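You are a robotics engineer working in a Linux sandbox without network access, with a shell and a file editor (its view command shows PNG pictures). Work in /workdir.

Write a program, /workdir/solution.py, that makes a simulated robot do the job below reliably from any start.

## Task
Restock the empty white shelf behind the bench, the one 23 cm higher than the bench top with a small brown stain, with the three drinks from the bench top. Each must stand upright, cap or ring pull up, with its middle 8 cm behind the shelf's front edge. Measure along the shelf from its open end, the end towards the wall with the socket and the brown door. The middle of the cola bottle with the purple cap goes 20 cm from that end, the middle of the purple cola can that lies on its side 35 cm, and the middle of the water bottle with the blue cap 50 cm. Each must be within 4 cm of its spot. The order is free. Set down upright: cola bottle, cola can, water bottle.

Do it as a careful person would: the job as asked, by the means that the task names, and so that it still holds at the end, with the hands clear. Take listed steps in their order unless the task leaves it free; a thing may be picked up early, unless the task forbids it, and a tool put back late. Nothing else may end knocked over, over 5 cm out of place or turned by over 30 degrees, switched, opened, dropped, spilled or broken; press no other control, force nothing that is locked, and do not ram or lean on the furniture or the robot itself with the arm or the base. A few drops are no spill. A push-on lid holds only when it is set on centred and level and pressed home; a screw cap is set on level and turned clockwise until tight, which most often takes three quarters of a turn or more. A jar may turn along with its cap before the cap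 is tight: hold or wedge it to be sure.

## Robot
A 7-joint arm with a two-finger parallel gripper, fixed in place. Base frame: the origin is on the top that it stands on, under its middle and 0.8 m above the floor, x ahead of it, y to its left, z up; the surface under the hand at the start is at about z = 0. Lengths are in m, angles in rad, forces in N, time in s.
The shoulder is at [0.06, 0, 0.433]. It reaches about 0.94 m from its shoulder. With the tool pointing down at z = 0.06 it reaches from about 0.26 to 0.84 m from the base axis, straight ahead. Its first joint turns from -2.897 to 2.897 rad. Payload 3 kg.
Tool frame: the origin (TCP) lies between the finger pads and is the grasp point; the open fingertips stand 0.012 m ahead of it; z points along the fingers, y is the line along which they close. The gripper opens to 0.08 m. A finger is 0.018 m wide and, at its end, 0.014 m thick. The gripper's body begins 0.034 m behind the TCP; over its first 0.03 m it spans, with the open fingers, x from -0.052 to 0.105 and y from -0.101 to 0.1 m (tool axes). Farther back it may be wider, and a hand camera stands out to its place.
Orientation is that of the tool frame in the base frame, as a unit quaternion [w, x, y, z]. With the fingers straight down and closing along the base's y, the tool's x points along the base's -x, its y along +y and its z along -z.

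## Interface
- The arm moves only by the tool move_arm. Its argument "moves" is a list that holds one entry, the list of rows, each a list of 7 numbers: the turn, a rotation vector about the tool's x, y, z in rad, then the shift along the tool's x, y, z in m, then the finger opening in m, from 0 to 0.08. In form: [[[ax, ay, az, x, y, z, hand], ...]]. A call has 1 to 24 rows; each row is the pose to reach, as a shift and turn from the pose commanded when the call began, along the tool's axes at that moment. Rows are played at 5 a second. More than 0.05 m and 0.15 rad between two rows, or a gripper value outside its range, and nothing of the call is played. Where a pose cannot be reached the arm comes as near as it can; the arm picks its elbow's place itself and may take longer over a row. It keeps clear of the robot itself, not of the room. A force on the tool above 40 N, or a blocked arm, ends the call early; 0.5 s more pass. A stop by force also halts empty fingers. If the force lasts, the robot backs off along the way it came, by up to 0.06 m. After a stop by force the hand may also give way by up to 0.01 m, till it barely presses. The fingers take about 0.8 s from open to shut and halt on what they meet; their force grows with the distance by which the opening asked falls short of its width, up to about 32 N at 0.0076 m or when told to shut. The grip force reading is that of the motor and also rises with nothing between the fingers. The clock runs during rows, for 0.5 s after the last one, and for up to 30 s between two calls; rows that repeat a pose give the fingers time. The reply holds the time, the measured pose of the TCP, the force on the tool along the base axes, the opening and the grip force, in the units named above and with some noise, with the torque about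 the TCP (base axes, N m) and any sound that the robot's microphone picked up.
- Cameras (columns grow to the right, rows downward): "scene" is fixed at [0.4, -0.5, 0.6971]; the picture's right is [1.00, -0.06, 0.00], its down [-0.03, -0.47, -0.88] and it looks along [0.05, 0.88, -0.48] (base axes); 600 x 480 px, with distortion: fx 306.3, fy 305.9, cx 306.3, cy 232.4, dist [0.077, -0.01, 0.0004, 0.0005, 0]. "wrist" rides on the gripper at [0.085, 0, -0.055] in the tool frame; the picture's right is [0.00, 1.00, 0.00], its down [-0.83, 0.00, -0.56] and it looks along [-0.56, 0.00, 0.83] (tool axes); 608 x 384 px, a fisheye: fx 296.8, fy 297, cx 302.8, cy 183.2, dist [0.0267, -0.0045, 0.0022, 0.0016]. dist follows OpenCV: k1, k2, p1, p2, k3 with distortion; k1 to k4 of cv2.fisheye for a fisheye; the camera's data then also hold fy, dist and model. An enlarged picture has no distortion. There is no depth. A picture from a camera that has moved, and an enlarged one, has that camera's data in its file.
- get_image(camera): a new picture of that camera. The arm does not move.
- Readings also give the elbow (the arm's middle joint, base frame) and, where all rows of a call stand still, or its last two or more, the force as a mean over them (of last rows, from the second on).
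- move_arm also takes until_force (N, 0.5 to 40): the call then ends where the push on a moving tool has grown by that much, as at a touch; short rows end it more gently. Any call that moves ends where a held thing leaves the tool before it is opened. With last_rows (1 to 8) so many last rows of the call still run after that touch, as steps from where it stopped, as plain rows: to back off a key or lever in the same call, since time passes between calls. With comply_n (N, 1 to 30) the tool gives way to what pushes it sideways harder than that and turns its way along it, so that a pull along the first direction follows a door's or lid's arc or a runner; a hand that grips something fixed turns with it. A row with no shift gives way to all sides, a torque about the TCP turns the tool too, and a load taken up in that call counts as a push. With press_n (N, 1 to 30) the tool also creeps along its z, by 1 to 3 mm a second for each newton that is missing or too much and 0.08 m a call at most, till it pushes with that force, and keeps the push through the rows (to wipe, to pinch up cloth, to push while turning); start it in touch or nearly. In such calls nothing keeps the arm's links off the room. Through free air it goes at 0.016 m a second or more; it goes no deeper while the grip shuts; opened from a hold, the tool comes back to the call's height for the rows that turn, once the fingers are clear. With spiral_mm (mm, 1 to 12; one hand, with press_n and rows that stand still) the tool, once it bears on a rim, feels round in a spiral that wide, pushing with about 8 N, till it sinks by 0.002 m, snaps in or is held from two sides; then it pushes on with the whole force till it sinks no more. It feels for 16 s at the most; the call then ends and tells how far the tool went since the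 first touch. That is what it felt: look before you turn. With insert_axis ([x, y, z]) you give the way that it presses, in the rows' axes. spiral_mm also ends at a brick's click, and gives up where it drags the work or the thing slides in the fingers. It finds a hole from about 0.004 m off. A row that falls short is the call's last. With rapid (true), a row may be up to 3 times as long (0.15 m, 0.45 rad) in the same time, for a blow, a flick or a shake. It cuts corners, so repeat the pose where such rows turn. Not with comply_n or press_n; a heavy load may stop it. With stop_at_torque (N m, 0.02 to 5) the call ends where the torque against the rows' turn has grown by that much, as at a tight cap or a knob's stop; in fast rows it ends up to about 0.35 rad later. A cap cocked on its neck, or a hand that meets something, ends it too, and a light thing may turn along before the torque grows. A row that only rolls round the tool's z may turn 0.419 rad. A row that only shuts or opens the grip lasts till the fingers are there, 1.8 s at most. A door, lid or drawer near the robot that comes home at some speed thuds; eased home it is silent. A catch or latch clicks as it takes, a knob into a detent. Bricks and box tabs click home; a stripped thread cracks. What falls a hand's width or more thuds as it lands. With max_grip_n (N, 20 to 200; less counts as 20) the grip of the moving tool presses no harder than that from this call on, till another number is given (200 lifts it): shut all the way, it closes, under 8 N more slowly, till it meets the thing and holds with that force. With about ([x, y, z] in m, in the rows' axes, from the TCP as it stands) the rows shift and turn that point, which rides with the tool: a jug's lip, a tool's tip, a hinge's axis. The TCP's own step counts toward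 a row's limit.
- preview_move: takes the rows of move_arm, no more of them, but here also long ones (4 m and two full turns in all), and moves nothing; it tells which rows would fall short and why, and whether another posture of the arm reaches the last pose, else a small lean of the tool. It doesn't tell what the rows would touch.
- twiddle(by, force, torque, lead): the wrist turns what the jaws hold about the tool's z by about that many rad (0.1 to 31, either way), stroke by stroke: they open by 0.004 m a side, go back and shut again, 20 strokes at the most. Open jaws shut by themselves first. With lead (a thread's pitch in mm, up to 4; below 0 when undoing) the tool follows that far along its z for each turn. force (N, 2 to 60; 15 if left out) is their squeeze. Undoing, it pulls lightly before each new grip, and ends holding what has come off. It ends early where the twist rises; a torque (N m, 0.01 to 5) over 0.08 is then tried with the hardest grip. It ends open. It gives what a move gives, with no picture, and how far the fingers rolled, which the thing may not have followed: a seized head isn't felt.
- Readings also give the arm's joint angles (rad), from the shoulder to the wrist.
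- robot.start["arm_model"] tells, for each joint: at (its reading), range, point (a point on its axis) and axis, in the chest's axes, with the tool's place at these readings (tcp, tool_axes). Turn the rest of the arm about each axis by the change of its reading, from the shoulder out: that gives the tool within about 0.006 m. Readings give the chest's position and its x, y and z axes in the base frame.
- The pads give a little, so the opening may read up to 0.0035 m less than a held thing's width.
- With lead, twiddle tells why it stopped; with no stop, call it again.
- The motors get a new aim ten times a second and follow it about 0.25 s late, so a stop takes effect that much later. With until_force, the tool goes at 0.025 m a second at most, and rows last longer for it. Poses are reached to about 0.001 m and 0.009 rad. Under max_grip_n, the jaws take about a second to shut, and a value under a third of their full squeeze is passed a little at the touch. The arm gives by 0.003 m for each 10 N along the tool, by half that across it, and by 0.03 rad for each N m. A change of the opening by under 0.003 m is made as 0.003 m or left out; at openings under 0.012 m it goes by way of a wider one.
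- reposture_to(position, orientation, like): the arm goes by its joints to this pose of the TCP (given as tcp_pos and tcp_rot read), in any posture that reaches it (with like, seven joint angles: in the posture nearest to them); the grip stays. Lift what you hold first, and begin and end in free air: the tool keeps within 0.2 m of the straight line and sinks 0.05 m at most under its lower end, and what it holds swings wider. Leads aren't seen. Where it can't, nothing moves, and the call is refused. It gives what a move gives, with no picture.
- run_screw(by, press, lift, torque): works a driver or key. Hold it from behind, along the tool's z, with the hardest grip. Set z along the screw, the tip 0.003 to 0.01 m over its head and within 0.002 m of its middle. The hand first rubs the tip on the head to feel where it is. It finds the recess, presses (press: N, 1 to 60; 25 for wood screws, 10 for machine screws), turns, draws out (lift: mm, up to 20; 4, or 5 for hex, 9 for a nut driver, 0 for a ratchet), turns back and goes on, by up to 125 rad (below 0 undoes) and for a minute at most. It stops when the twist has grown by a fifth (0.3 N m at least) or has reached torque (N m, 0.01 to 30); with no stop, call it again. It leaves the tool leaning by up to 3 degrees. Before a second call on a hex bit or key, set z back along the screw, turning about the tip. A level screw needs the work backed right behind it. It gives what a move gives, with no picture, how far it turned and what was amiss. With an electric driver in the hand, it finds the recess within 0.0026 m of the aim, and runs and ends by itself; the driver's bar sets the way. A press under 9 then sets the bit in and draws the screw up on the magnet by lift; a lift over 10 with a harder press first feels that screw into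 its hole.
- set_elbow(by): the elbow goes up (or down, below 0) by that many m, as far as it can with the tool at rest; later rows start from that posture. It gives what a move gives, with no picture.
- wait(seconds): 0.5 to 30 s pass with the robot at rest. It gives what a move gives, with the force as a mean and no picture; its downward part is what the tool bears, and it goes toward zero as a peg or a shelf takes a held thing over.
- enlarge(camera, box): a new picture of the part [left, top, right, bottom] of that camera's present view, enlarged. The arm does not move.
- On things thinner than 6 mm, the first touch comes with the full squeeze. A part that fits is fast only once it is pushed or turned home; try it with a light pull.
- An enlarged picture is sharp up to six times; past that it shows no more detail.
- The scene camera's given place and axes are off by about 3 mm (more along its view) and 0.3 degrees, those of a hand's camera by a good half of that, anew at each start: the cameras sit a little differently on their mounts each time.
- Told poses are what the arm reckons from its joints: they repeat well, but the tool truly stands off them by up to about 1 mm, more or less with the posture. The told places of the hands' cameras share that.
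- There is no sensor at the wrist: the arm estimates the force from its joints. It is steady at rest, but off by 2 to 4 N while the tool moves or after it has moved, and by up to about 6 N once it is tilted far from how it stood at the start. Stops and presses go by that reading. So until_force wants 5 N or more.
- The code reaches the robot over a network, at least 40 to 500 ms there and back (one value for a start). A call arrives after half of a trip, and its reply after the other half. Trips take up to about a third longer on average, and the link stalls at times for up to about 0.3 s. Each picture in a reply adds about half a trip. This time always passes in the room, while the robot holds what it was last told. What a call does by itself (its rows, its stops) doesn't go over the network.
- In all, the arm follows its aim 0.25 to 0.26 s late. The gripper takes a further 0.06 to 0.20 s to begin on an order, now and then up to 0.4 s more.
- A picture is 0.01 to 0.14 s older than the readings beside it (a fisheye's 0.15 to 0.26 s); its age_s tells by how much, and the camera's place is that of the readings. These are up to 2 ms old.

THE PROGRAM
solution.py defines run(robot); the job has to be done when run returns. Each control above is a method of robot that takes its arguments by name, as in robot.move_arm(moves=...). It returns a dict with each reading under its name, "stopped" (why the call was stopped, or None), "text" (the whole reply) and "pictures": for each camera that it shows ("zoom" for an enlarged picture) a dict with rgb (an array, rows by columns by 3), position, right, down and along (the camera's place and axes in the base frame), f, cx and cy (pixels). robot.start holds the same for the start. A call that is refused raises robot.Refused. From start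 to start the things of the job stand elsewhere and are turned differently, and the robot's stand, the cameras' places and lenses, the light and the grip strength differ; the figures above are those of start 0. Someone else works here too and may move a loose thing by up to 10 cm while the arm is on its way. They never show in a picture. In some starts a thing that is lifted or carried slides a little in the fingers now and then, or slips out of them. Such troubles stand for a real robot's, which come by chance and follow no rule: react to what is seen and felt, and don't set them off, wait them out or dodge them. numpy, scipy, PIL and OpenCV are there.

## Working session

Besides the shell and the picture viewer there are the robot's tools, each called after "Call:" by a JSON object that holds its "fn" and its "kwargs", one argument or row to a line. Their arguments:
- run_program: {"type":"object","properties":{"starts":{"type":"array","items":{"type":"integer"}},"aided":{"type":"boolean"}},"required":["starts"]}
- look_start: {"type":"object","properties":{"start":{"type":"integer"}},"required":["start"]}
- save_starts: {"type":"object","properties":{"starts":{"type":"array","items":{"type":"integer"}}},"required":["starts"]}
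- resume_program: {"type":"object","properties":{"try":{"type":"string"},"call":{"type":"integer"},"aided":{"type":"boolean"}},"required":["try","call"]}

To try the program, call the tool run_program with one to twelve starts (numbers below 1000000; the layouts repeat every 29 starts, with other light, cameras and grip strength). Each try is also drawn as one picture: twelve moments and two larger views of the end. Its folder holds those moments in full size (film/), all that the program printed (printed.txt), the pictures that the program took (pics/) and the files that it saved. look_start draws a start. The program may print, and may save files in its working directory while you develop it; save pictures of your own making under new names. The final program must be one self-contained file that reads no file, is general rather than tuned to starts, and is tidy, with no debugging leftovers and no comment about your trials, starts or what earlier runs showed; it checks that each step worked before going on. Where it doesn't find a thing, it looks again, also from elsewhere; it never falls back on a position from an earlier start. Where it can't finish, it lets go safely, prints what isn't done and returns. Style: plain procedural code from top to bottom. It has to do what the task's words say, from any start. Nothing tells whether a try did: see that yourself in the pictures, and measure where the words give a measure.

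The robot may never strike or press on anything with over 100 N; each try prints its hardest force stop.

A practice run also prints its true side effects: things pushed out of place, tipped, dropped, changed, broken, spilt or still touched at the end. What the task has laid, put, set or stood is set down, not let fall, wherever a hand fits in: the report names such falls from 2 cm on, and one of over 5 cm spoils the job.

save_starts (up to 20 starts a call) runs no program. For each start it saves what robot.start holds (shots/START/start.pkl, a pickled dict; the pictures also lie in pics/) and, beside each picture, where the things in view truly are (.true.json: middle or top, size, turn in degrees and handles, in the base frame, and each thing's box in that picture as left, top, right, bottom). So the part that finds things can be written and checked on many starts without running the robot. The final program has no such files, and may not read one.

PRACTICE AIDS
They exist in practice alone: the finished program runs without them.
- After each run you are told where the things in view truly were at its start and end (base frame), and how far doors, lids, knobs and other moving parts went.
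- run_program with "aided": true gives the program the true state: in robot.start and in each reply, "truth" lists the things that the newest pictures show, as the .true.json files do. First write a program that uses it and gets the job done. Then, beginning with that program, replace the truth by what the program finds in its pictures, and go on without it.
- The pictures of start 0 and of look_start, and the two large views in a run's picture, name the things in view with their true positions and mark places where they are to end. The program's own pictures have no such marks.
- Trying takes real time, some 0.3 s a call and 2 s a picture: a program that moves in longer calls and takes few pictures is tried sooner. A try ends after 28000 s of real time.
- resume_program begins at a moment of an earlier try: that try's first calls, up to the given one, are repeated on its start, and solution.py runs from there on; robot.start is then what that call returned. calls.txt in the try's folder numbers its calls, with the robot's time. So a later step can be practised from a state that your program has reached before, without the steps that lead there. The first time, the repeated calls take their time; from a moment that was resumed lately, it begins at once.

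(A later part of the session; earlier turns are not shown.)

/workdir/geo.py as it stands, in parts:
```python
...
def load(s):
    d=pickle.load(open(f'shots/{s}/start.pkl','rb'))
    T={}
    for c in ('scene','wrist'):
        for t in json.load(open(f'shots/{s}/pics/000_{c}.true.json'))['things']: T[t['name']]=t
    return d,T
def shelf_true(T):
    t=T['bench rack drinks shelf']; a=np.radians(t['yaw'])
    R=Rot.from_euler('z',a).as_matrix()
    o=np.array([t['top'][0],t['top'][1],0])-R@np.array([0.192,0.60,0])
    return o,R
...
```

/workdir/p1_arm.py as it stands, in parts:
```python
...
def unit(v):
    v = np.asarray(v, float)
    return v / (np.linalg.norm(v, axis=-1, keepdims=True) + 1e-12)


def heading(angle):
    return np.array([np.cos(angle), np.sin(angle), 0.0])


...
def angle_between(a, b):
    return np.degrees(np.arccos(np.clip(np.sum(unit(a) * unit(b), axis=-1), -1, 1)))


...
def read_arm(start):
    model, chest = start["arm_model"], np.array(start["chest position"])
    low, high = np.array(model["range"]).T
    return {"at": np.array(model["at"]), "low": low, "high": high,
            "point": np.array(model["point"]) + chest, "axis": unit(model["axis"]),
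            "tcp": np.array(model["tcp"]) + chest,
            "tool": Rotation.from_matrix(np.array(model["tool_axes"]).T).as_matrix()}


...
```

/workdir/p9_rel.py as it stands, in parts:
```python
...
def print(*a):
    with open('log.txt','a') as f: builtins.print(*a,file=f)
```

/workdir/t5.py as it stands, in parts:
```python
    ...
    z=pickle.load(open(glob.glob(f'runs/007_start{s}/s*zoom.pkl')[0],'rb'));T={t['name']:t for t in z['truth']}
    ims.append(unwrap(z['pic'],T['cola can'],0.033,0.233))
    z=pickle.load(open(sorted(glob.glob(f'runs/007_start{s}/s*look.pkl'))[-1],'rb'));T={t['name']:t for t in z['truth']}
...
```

View /workdir/pics/a.png

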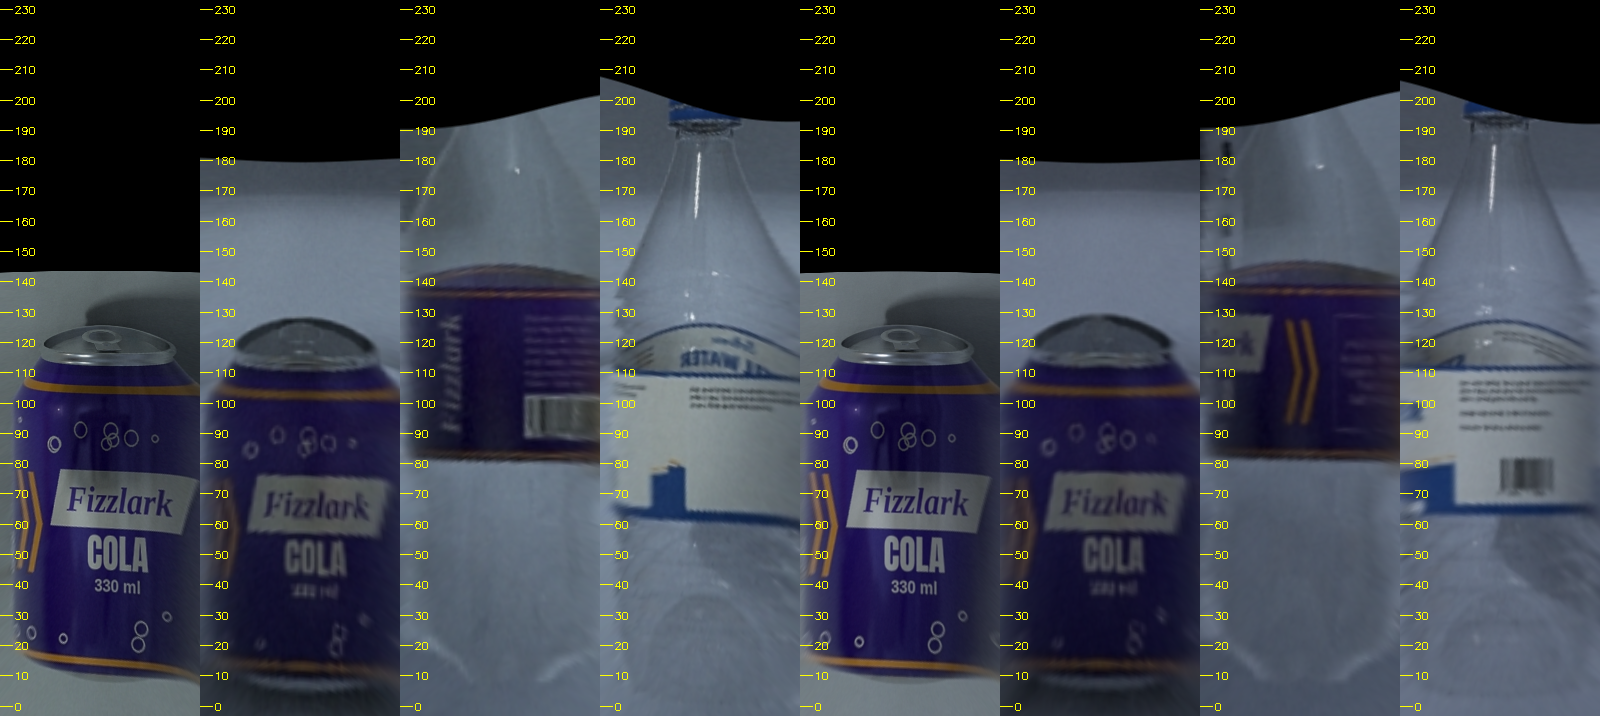

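```bash
cd /workdir; cat > p0_head.py <<'E'
"""Restock the empty shelf with the cola bottle, the cola can and the water bottle.

The hand camera finds the shelf and the drinks. Each drink is looked at again from close by, gripped
(bottles by the cap, the can round its middle), carried above everything on the bench, lowered until
it touches the shelf, let go and checked. Whatever is not standing on its spot is fetched again.
"""
import cv2
import numpy as np
from scipy.optimize import least_squares
from scipy.spatial.transform import Rotation

UP = np.array([0.0, 0.0, 1.0])
OPEN = 0.08
SHELF_TOP = 0.23
SPOT_DEPTH = 0.08
SPOT_TOLERANCE = 0.025
TRAVEL_FLOOR = 0.235

# mark: the coloured part that a drink is found by (from, to along its axis, radius).
# bands: where a bottle's label has the colour of its cap all round.
# grips: (fingers' dip in degrees when the drink is upright, height on it, how far short of its axis).
DRINKS = {
    "cola bottle": {"spot": 0.20, "height": 0.229, "radius": 0.0325, "colour": "purple",
                    "mark": (0.213, 0.229, 0.0155), "bands": (0.089, 0.11, 0.131), "held_width": 0.031,
                    "grips": ((40, 0.218, 0.0), (20, 0.219, 0.0)), "entry": 0.03},
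    "water bottle": {"spot": 0.50, "height": 0.217, "radius": 0.032, "colour": "blue",
                     "mark": (0.199, 0.217, 0.016), "bands": (0.064, 0.1115), "held_width": 0.031,
                     "grips": ((40, 0.207, 0.0), (20, 0.208, 0.0)), "entry": 0.03},
    "cola can": {"spot": 0.35, "height": 0.115, "radius": 0.033, "colour": "purple",
                 "mark": (0.009, 0.110, 0.033), "bands": (), "held_width": 0.065,
                 "grips": ((0, 0.064, 0.001), (20, 0.095, 0.004)), "entry": 0.05},
}
# The can's outline (height, radius) and its print from the foot up (from, to, +1 orange or -1 purple).
CAN_OUTLINE = ((0, 0.024), (0.004, 0.0285), (0.008, 0.0318), (0.012, 0.033), (0.101, 0.033),
               (0.105, 0.0318), (0.112, 0.0275), (0.115, 0.027))
CAN_PRINT = ((0.009, 0.112, -1), (0.012, 0.015, 1), (0.102, 0.1052, 1))
E
cat > p3_see.py <<'E'


# ---------------------------------------------------------------- pictures

def ramp(value, low, high):
    return np.clip((value - low) / (high - low), 0, 1)


def with_colours(picture):
    """The picture with maps of how purple, blue, yellow and warm each pixel is."""
    rgb = cv2.GaussianBlur(picture["rgb"].astype(np.float32), (0, 0), 0.8)
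    grey = (rgb.min(axis=2) > 0.65 * rgb.max(axis=2)) & (rgb.min(axis=2) > 30)
    if grey.sum() > 500:
        cast = np.median(rgb[grey], axis=0)
        rgb *= cast.mean() / cast
    red, green, blue = rgb.transpose(2, 0, 1)
    excess = blue - np.minimum(red, green)
    strong = ramp(excess / (blue + 8), 0.18, 0.42)
    hue = (red - green) / np.maximum(excess, 5)
    return dict(picture, purple=strong * ramp(hue, -0.06, 0.04), blue=strong * ramp(-hue, 0.2, 0.3),
                yellow=ramp((np.minimum(red, green) - blue) / (red + 8), 0.15, 0.6),
                warm=(red - blue) / (red + blue + 16))


def camera_axes(picture):
    return np.stack([picture["right"], picture["down"], picture["along"]], axis=1)


def lens_scale(picture, angle):
    """Distance from the picture's centre, in focal lengths, of what lies at this angle off the axis."""
    if picture.get("model") == "fisheye":
        return angle * np.polyval([*picture["dist"][::-1], 1], angle ** 2)
    return np.tan(np.minimum(angle, 1.5))


def to_pixels(picture, points):
    local = (np.asarray(points) - picture["position"]) @ camera_axes(picture)
    off = np.linalg.norm(local[..., :2], axis=-1, keepdims=True) + 1e-9
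    flat = local[..., :2] / off * lens_scale(picture, np.arctan2(off, local[..., 2:]))
    return flat * [picture["f"], picture.get("fy", picture["f"])] + [picture["cx"], picture["cy"]]


def to_rays(picture, pixels):
    flat = (np.asarray(pixels, float) - [picture["cx"], picture["cy"]]) / [picture["f"], picture.get("fy", picture["f"])]
    off = np.linalg.norm(flat, axis=-1, keepdims=True) + 1e-9
    table = np.linspace(0, 1.5, 600)
    angle = np.interp(off, lens_scale(picture, table), table)
    return np.concatenate([flat / off * np.sin(angle), np.cos(angle)], axis=-1) @ camera_axes(picture).T


def in_sight(picture, pixels):
    """Which pixels lie in the picture and are not covered by the open hand."""
    rows, columns = picture["rgb"].shape[:2]
    u, v = pixels[..., 0], pixels[..., 1]
    inside = (u >= 0) & (u <= columns - 1) & (v >= 0) & (v <= rows - 1)
    if picture.get("model") != "fisheye":
        return inside
    side, low = np.abs(u - picture["cx"]) / picture["f"], (v - picture["cy"]) / picture["f"]
    fingers = (side > 0.33) & (low > 0.23) & (side < 0.35 + low)
    return inside & ~fingers & (low < 0.62 - 0.13 * side ** 2) & (np.hypot(side, low) < 1.08)


def colour_at(picture, colour, points):
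    """A colour map's values at points of the room; NaN where they can't be seen."""
    pixels = to_pixels(picture, points)
    grid = pixels.reshape(-1, pixels.shape[-2], 2).astype(np.float32)
    values = cv2.remap(picture[colour], grid, None, cv2.INTER_LINEAR).reshape(pixels.shape[:-1])
    return np.where(in_sight(picture, pixels), values, np.nan)


def mean_seen(values, axis, unseen=0.0):
    count = np.sum(~np.isnan(values), axis=axis)
    return np.where(count > 0, np.nansum(values, axis=axis) / np.maximum(count, 1), unseen)


# ---------------------------------------------------------------- finding the shelf

def shelf_at(yaw, depth, along):
    """The shelf's own axes and its front corner at the open end, at bench height."""
    axes = np.stack([heading(yaw), heading(yaw + np.pi / 2), UP], axis=1)
    return {"corner": axes @ [depth, along, 0], "axes": axes}


def on_shelf(shelf, depth, along, height):
    return shelf["corner"] + np.stack(np.broadcast_arrays(depth, along, height), axis=-1) @ shelf["axes"].T


def yellow_plan(pictures, points):
    return mean_seen(np.array([colour_at(picture, "yellow", points) for picture in pictures]), 0, np.nan)


def find_shelf(pictures):
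    """Find the white board that ends against the yellow wall and has yellow price tags on its rail."""
    cell = 0.01
    depths, alongs = np.arange(0.3, 1.3, cell), np.arange(-1.1, 1.3, cell)
    best = (0.0, None)
    for yaw in np.radians(np.arange(-100, 101, 2)):
        plan = yellow_plan(pictures, on_shelf(shelf_at(yaw, 0, 0), depths[:, None], alongs, SHELF_TOP - 0.01))
        total = cv2.integral(np.nan_to_num(plan))

        def patch(near, far, first, last):
            a, b = np.arange(5, len(depths) - 35)[:, None], np.arange(10, len(alongs) - 75)
            box = total[a + far, b + last] - total[a + near, b + last] - total[a + far, b + first] + total[a + near, b + first]
            return box / ((far - near) * (last - first))

        tags = patch(-1, 2, 8, 46) - np.maximum(patch(-5, -2, 8, 46), patch(3, 6, 8, 46))
        end = patch(2, 28, -4, 0) - patch(2, 28, 1, 5) - 3 * patch(3, 30, 5, 70)
        score = np.sqrt(np.maximum(tags, 0)) * np.maximum(end, 0)
        i, j = np.unravel_index(np.argmax(score), score.shape)
        if score[i, j] > best[0]:
            best = (score[i, j], (yaw, depths[i + 5], alongs[j + 10]))
    if best[0] < 0.12:
        return None
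    return sharpen_shelf(pictures, np.array(best[1]))


def sharpen_shelf(pictures, guess):
    """Fit the front edge to the price tags and the open end to the wall behind it."""
    shelf = shelf_at(*guess)
    across = np.arange(-0.03, 0.0301, 0.001)
    rail = on_shelf(shelf, across, np.arange(0.05, 0.5, 0.003)[:, None], SHELF_TOP - 0.01)
    weights = np.nan_to_num(yellow_plan(pictures, rail))
    tags, weights = rail[weights > 0.15], weights[weights > 0.15]
    depths = np.arange(0.02, 0.3, 0.01)
    wall = yellow_plan(pictures, on_shelf(shelf, depths[:, None], across, SHELF_TOP))
    clean = (wall[:, :8].min(axis=1) > 0.7) & (wall[:, -8:].max(axis=1) < 0.2) & ~np.isnan(wall).any(axis=1)
    if len(tags) < 30 or clean.sum() < 8:
        return None
    end = on_shelf(shelf, depths[clean], across[0] + 0.001 * np.sum(wall[clean] > 0.5, axis=1), SHELF_TOP)

    def misfit(p):
        front = (tags @ heading(p[0]) - p[1]) * np.sqrt(weights / weights.sum())
        return np.concatenate([front, (end @ heading(p[0] + np.pi / 2) - p[2]) / np.sqrt(len(end))])

    return shelf_at(*least_squares(misfit, guess).x)


# ---------------------------------------------------------------- finding the drinks

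def middle_of(name, pose):
    return pose["foot"] + pose["axis"] * DRINKS[name]["height"] / 2


def mark_depth(picture, rays, name, centre, axis):
    """How far inside the outline of a drink's coloured part each ray passes (below 0: outside)."""
    first, last, radius = DRINKS[name]["mark"]
    cos = rays @ axis
    sideways = unit(np.cross(rays, axis))
    offset = picture["position"] - centre
    miss, lengthwise = np.abs(sideways @ offset), np.cross(sideways, rays) @ offset
    bulge = np.sqrt(np.maximum(radius ** 2 - miss ** 2, 0)) * cos
    half = (last - first) / 2 * np.sqrt(np.maximum(1 - cos ** 2, 0))
    if DRINKS[name]["bands"]:
        beyond = np.maximum(np.abs(lengthwise) - half, 0) / np.maximum(np.abs(cos), 0.15)
        return radius - np.hypot(miss, beyond)
    return np.minimum(radius - miss, half - np.abs(lengthwise - bulge))


def surface_points(picture, foot, axis, heights, radii, spread):
    """Points round a drink at the given heights, on the side that faces the camera."""
    towards = picture["position"] - foot
    facing = unit(towards - axis * (towards @ axis))
    angles = np.linspace(-spread, spread, 15)[:, None]
    ring = np.cos(angles) * facing + np.sin(angles) * np.cross(axis, facing)
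    return foot + np.multiply.outer(heights, axis)[..., None, :] + np.multiply.outer(radii, ring)


def label_direction(picture, name, cap):
    """Which way a lying bottle points, from where its label lies, and how plain the label is."""
    drink = DRINKS[name]
    heights = np.array(drink["bands"]) - sum(drink["mark"][:2]) / 2
    radii = np.full(len(heights), drink["radius"])
    yaws = np.radians(np.arange(0, 360, 2))
    points = np.array([surface_points(picture, cap, heading(yaw), heights, radii, 1.2) for yaw in yaws])
    support = np.nan_to_num(colour_at(picture, drink["colour"], points)).mean(axis=(1, 2))
    if support.max() < 0.03:
        return 0.0, 0.0
    near = np.cos(yaws - yaws[np.argmax(support)]) > 0.85
    return np.angle(np.sum(np.exp(1j * yaws) * near * np.maximum(support - 0.6 * support.max(), 0))), support.max()


def fit_drink(picture, name, centre, lying):
    """Fit a drink's coloured part, at the height of centre, to the picture; gives (score, pose)."""
    drink = DRINKS[name]
    first, last, radius = drink["mark"]
    pixel = np.linalg.norm(centre - picture["position"]) / picture["f"]
    reach = (0.04 if drink["bands"] else 0.12) / pixel
    steps = np.arange(-reach, reach, max(1.0, reach / 30))
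    pixels = np.rint(to_pixels(picture, centre) + np.stack(np.meshgrid(steps, steps), axis=-1).reshape(-1, 2))
    seen = in_sight(picture, pixels)
    rays = to_rays(picture, pixels)
    u, v = np.where(seen[:, None], pixels, 0).astype(int).T
    colour = picture[drink["colour"]][v, u] * seen
    blur = max(1.5 * pixel, radius / 12)

    def depth(p):
        axis = heading(p[2]) if lying else UP
        return mark_depth(picture, rays, name, np.array([p[0], p[1], centre[2]]), axis)

    def misfit(p):
        return (ramp(depth(p), -blur, blur) - colour) * seen

    yaw, label = 0.0, 1.0
    if lying and drink["bands"]:
        yaw, label = label_direction(picture, name, centre)
    starts = np.radians([0, 60, 120]) if lying and not drink["bands"] else [yaw]
    free = 3 if len(starts) > 1 else 2
    fits = [least_squares(lambda p: misfit([*p, start]), [*centre[:2], start][:free], x_scale=[0.01, 0.01, 0.2][:free],
                          max_nfev=25, ftol=1e-4) for start in starts]
    found = [*min(fits, key=lambda fit: fit.cost).x, yaw]
    centre = np.array([*found[:2], centre[2]])
    if lying and drink["bands"]:
        found[2], label = label_direction(picture, name, centre)
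    inside = depth(found)
    core, halo = inside > 0.6 * pixel, (inside < -0.6 * pixel) & (inside > -0.5 * radius)
    score = colour[core].sum() / (core.sum() + 1.5 * colour[halo].sum() + 1e-9)
    axis = heading(found[2]) if lying else UP
    return score * (0.7 + 0.3 * min(1, label / 0.15)), {"foot": centre - axis * (first + last) / 2, "axis": axis}


def support_under(shelf, point):
    """Height of the bench or of the empty shelf under a point; None elsewhere."""
    depth, along, height = (point - shelf["corner"]) @ shelf["axes"]
    if not 0 < along < 1.1 or not -0.75 < depth < 0.38:
        return None
    return SHELF_TOP if depth > -0.01 and height > SHELF_TOP else 0.0 if depth < 0 else None


def find_drink(picture, shelf, name):
    """The best match for a drink, standing or lying, on the bench or on the shelf; gives (score, pose)."""
    drink = DRINKS[name]
    first, last, radius = drink["mark"]
    thickness = cv2.distanceTransform((picture[drink["colour"]] > 0.5).astype(np.uint8), cv2.DIST_L2, 5)
    best = (0.0, None)
    for _ in range(8):
        _, size, _, peak = cv2.minMaxLoc(thickness)
        if size < 2.5:
            break
        cv2.circle(thickness, peak, int(2 * size), 0, -1)
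        ray = to_rays(picture, peak)
        for support in (0.0, SHELF_TOP):
            for lying in (False, True):
                height = support + (drink["radius"] if lying else (first + last) / 2)
                distance = (height - picture["position"][2]) / ray[2]
                centre = picture["position"] + distance * ray
                share = size * distance / picture["f"] / radius
                if (0.6 if drink["bands"] else 0.25) < share < 1.4 and support_under(shelf, centre) == support:
                    score, pose = fit_drink(picture, name, centre, lying)
                    if score > best[0] and support_under(shelf, middle_of(name, pose)) == support:
                        best = (score, pose)
    return best


def turned_over(pose):
    first, last, _ = DRINKS["cola can"]["mark"]
    return {"foot": pose["foot"] + pose["axis"] * (first + last), "axis": -pose["axis"]}


def print_match(picture, pose):
    """How well the can's print fits with the ring pull at the far end of the pose's axis."""
    heights = np.concatenate([np.arange(0.002, 0.022, 0.0005), np.arange(0.095, 0.115, 0.0005)])
    radii = np.interp(heights, *np.transpose(CAN_OUTLINE))
    expected = np.zeros(len(heights))
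    for first, last, value in CAN_PRINT:
        expected[(heights >= first) & (heights < last)] = value
    view = unit(picture["position"] - middle_of("cola can", pose)) @ pose["axis"]
    shown = np.gradient(radii, heights) * view < 0.9 * np.sqrt(1 - view ** 2)
    matches = []
    for shift in np.arange(-0.008, 0.0081, 0.0005):
        points = surface_points(picture, pose["foot"] + shift * pose["axis"], pose["axis"], heights, radii, 0.6)
        warmth = mean_seen(colour_at(picture, "warm", points), 1)
        matches.append(np.corrcoef(warmth[shown], expected[shown])[0, 1] if warmth.std() > 1e-3 else 0.0)
    return max(matches)
E
cat > tv.py <<'E'
import glob,pickle,sys,time,json
from geo import load,shelf_true
exec(''.join(open(f).read() for f in('p0_head.py','p1_arm.py','p3_see.py')))
def tpose(t):
    ax=Rotation.from_euler('ZX',[t['yaw'],-t['tilt']],degrees=True).apply(UP)
    return {'foot':np.array(t['centre'])-ax*t['size'][2]/2,'axis':ax}
def tshelf(s):
    o,R=shelf_true(load(s%29)[1]);return {'corner':o,'axes':R}
if __name__=='__main__':
  for d in sorted(glob.glob('runs/007_start*')):
    s=int(d.split('start')[1]);ts=tshelf(s)
    pics=[with_colours(pickle.load(open(f,'rb'))['pic']) for f in sorted(glob.glob(d+'/s*survey.pkl'))]
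    t=time.time();sh=find_shelf(pics)
    print(s,None if sh is None else (np.round((sh['corner']-ts['corner'])@ts['axes'],4),np.round(angle_between(sh['axes'][:,0],ts['axes'][:,0]),2)),round(time.time()-t,1))
E
sed -i 's/    if best\[0\] < 0.12:/    print("DBG shelf", round(best[0], 3))\n&/' p3_see.py; python3 tv.py | paste - -
```

```text
DBG shelf 0.319	13 (array([-0.0313, -0.0092,  0.    ]), np.float64(3.15)) 0.7
DBG shelf 0.313	14 (array([-0.0303, -0.0204,  0.    ]), np.float64(5.69)) 0.7
DBG shelf 0.282	16 (array([-0.0303, -0.0211,  0.    ]), np.float64(5.75)) 0.7
DBG shelf 0.281	17 (array([-0.0303, -0.0209,  0.    ]), np.float64(5.0)) 0.7
DBG shelf 0.31	19 (array([-0.0332, -0.0092,  0.    ]), np.float64(1.82)) 0.7
DBG shelf 0.29	20 (array([-0.0364, -0.0195,  0.    ]), np.float64(3.54)) 0.7
DBG shelf 0.332	22 (array([-0.0373, -0.0118,  0.    ]), np.float64(3.58)) 0.7
DBG shelf 0.353	24 (array([-0.0386, -0.0129,  0.    ]), np.float64(2.16)) 0.7
DBG shelf 0.285	25 (array([-0.0337, -0.0123,  0.    ]), np.float64(2.57)) 0.7
DBG shelf 0.325	27 (array([-0.037 , -0.0124,  0.    ]), np.float64(3.38)) 0.7
DBG shelf 0.358	33 (array([-0.0409, -0.0117,  0.    ]), np.float64(2.93)) 0.7
DBG shelf 0.264	34 (array([-0.0413,  0.0098,  0.    ]), np.float64(5.32)) 0.7
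```

```bash
cd /workdir && ls && cat p0_head.py p1_arm.py
```

```text
ev.py
geo.py
lib0.py
mk.py
mont.py
p0_head.py
p1_arm.py
p2_move.py
p3_see.py
p9_exp.py
p9_rel.py
pics
runs
shots
solution.py
start0
t1.py
t2.py
t3.py
t4.py
t5.py
tab.py
tv.py
"""Restock the empty shelf with the cola bottle, the cola can and the water bottle.

The hand camera finds the shelf and the drinks. Each drink is looked at again from close by, gripped
(bottles by the cap, the can round its middle), carried above everything on the bench, lowered until
it touches the shelf, let go and checked. Whatever is not standing on its spot is fetched again.
"""
import cv2
import numpy as np
from scipy.optimize import least_squares
from scipy.spatial.transform import Rotation

UP = np.array([0.0, 0.0, 1.0])
OPEN = 0.08
SHELF_TOP = 0.23
SPOT_DEPTH = 0.08
SPOT_TOLERANCE = 0.025
TRAVEL_FLOOR = 0.235

# mark: the coloured part that a drink is found by (from, to along its axis, radius).
# bands: where a bottle's label has the colour of its cap all round.
# grips: (fingers' dip in degrees when the drink is upright, height on it, how far short of its axis).
DRINKS = {
    "cola bottle": {"spot": 0.20, "height": 0.229, "radius": 0.0325, "colour": "purple",
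                    "mark": (0.213, 0.229, 0.0155), "bands": (0.089, 0.11, 0.131), "held_width": 0.031,
                    "grips": ((40, 0.218, 0.0), (20, 0.219, 0.0)), "entry": 0.03},
    "water bottle": {"spot": 0.50, "height": 0.217, "radius": 0.032, "colour": "blue",
                     "mark": (0.199, 0.217, 0.016), "bands": (0.064, 0.1115), "held_width": 0.031,
                     "grips": ((40, 0.207, 0.0), (20, 0.208, 0.0)), "entry": 0.03},
    "cola can": {"spot": 0.35, "height": 0.115, "radius": 0.033, "colour": "purple",
                 "mark": (0.009, 0.110, 0.033), "bands": (), "held_width": 0.065,
                 "grips": ((0, 0.064, 0.001), (20, 0.095, 0.004)), "entry": 0.05},
}
# The can's outline (height, radius) and its print from the foot up (from, to, +1 orange or -1 purple).
CAN_OUTLINE = ((0, 0.024), (0.004, 0.0285), (0.008, 0.0318), (0.012, 0.033), (0.101, 0.033),
               (0.105, 0.0318), (0.112, 0.0275), (0.115, 0.027))
CAN_PRINT = ((0.009, 0.112, -1), (0.012, 0.015, 1), (0.102, 0.1052, 1))


# ---------------------------------------------------------------- geometry

def unit(v):
    v = np.asarray(v, float)
    return v / (np.linalg.norm(v, axis=-1, keepdims=True) + 1e-12)


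def heading(angle):
    return np.array([np.cos(angle), np.sin(angle), 0.0])


def axes_from(z, x):
    """Tool axes (columns) with the fingers along z and the camera side towards x."""
    z = unit(z)
    x = unit(x - z * np.dot(x, z))
    return np.stack([x, np.cross(z, x), z], axis=1)


def angle_between(a, b):
    return np.degrees(np.arccos(np.clip(np.sum(unit(a) * unit(b), axis=-1), -1, 1)))


def rod_distance(points, a, b):
    t = np.clip((points - a) @ (b - a) / np.dot(b - a, b - a), 0, 1)
    return np.linalg.norm(points - a - t[..., None] * (b - a), axis=-1)


def box_distance(points, low, high):
    out = np.maximum(np.asarray(low) - points, points - np.asarray(high))
    return np.linalg.norm(np.maximum(out, 0), axis=-1) + np.minimum(out.max(axis=-1), 0)


# ---------------------------------------------------------------- arm model

def read_arm(start):
    model, chest = start["arm_model"], np.array(start["chest position"])
    low, high = np.array(model["range"]).T
    return {"at": np.array(model["at"]), "low": low, "high": high,
            "point": np.array(model["point"]) + chest, "axis": unit(model["axis"]),
            "tcp": np.array(model["tcp"]) + chest,
            "tool": Rotation.from_matrix(np.array(model["tool_axes"]).T).as_matrix()}


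def forward(arm, joints):
    """Tool place, tool axes, joint points and joint axes for each row of joint angles."""
    joints = np.atleast_2d(joints)
    turn, shift = np.tile(np.eye(3), (len(joints), 1, 1)), np.zeros((len(joints), 3))
    points, axes = [], []
    for j in range(7):
        points.append(turn @ arm["point"][j] + shift)
        axes.append(turn @ arm["axis"][j])
        cross = np.cross(np.eye(3), arm["axis"][j])
        angle = (joints[:, j] - arm["at"][j])[:, None, None]
        turn = turn @ (np.eye(3) + np.sin(angle) * cross + (1 - np.cos(angle)) * (cross @ cross))
        shift = points[-1] - turn @ arm["point"][j]
    return turn @ arm["tcp"] + shift, turn @ arm["tool"], np.stack(points, 1), np.stack(axes, 1)


def inverse(arm, place, tool, seeds, rounds=30):
    """Joint angles near each seed that reach the pose, and which of them do."""
    joints = np.array(seeds, float)
    for _ in range(rounds):
        at, axes_now, points, axes = forward(arm, joints)
        twist = Rotation.from_matrix(tool @ axes_now.transpose(0, 2, 1)).as_rotvec()
        error = np.hstack([place - at, 0.3 * twist])
        jac = np.concatenate([np.cross(axes, at[:, None] - points), 0.3 * axes], axis=2)
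        normal = jac.transpose(0, 2, 1) @ jac + 2e-4 * np.eye(6)
        step = (jac @ np.linalg.solve(normal, error[..., None]))[..., 0]
        step *= np.minimum(1, 0.6 / (np.abs(step).max(axis=1, keepdims=True) + 1e-9))
        joints = np.clip(joints + step, arm["low"] + 0.08, arm["high"] - 0.08)
    return joints, np.linalg.norm(error, axis=1) < 1.5e-3


# Balls (x, y, z, radius in tool axes) that cover the wrist, the hand and its camera.
HAND_BALLS = np.array(
    [(0, 0, -0.242, 0.052), (0, 0, -0.187, 0.052), (0, 0, -0.13, 0.05),
     (0, -0.06, -0.125, 0.034), (0, 0.055, -0.115, 0.025), (0.088, 0, -0.058, 0.026),
     (0.045, 0, -0.078, 0.02), (-0.035, 0, -0.06, 0.026)]
    + [(0, y, -0.067, 0.034) for y in (-0.074, -0.037, 0, 0.037, 0.074)]
    + [(0, y, z, 0.014) for y in (-0.048, 0.048) for z in (-0.022, 0)])
ARM_BALLS = 10


def body_balls(arm, joints, load):
    """Centres and radii of balls that cover the arm, the hand and what it holds."""
    at, tool, points, axes = forward(arm, joints)
    shoulder, elbow, wrist = points[:, 1], points[:, 3], points[:, 4]
    upper, hinge, fore, side = axes[:, 2], axes[:, 3], axes[:, 4], axes[:, 5]
    links = [(shoulder + 0.13 * upper, 0.07), (shoulder + 0.23 * upper, 0.068),
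             (elbow + 0.055 * hinge, 0.068), (elbow - 0.055 * hinge, 0.068),
             (wrist - 0.29 * fore, 0.068), (wrist - 0.21 * fore, 0.062),
             (wrist - 0.14 * fore + 0.07 * side, 0.05), (wrist - 0.07 * fore + 0.085 * side, 0.045),
             (wrist + 0.075 * side, 0.058), (wrist, 0.058)]
    riding = np.vstack([HAND_BALLS, np.reshape(load, (-1, 4))])
    centres = np.concatenate([np.stack([c for c, _ in links], axis=1),
                              at[:, None] + riding[:, :3] @ tool.transpose(0, 2, 1)], axis=1)
    return centres, np.concatenate([[r for _, r in links], riding[:, 3]])


def drink_ends(name, pose):
    """Ends of the rod that, with the drink's radius, covers it."""
    size = DRINKS[name]
    return (pose["foot"] + pose["axis"] * 0.02,
            pose["foot"] + pose["axis"] * (size["height"] - 0.02))


def clearances(state, joints, floor, load=(), ignore=None):
    """Free distance around every ball; floor is the height kept clear above the bench."""
    centres, radii = body_balls(state["arm"], joints, load)
    free = centres[..., 2] - floor
    if state["shelf"] is not None:
        local = (centres - state["shelf"]["corner"]) @ state["shelf"]["axes"]
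        for low, high in RACK_BOXES:
            free = np.minimum(free, box_distance(local, low, high))
    for name, pose in state["poses"].items():
        if name != ignore:
            free = np.minimum(free, rod_distance(centres, *drink_ends(name, pose)) - DRINKS[name]["radius"])
    free = np.minimum(free, box_distance(centres, *STAND_BOX))
    free = np.minimum(free, rod_distance(centres, *POST_ROD) - 0.04)
    shoulder = state["arm"]["point"][1]
    own = rod_distance(centres[:, 6:], shoulder * [1, 1, 0], shoulder) - 0.12
    free[:, 6:] = np.minimum(free[:, 6:], own)
    apart = np.linalg.norm(centres[:, ARM_BALLS + 3:, None] - centres[:, None, :7], axis=-1) - radii[:7]
    free[:, ARM_BALLS + 3:] = np.minimum(free[:, ARM_BALLS + 3:], apart.min(axis=2))
    return free - radii


# The rack in its own axes (into it, along it from the open end, up): shelf, shelf above, bracket, back.
RACK_BOXES = [((0, 0, 0.19), (0.4, 3, SHELF_TOP + 0.005)), ((0, 0, 0.635), (0.4, 3, 0.675)),
              ((0.1, 0, 0.55), (0.4, 0.03, 0.65)), ((0.37, -3, -1), (1, 3, 3))]
STAND_BOX = ((-0.23, -0.14, -0.1), (0.17, 0.21, 0.105))
POST_ROD = (np.array([-0.16, 0.15, 0.0]), np.array([-0.16, 0.15, 1.5]))
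```

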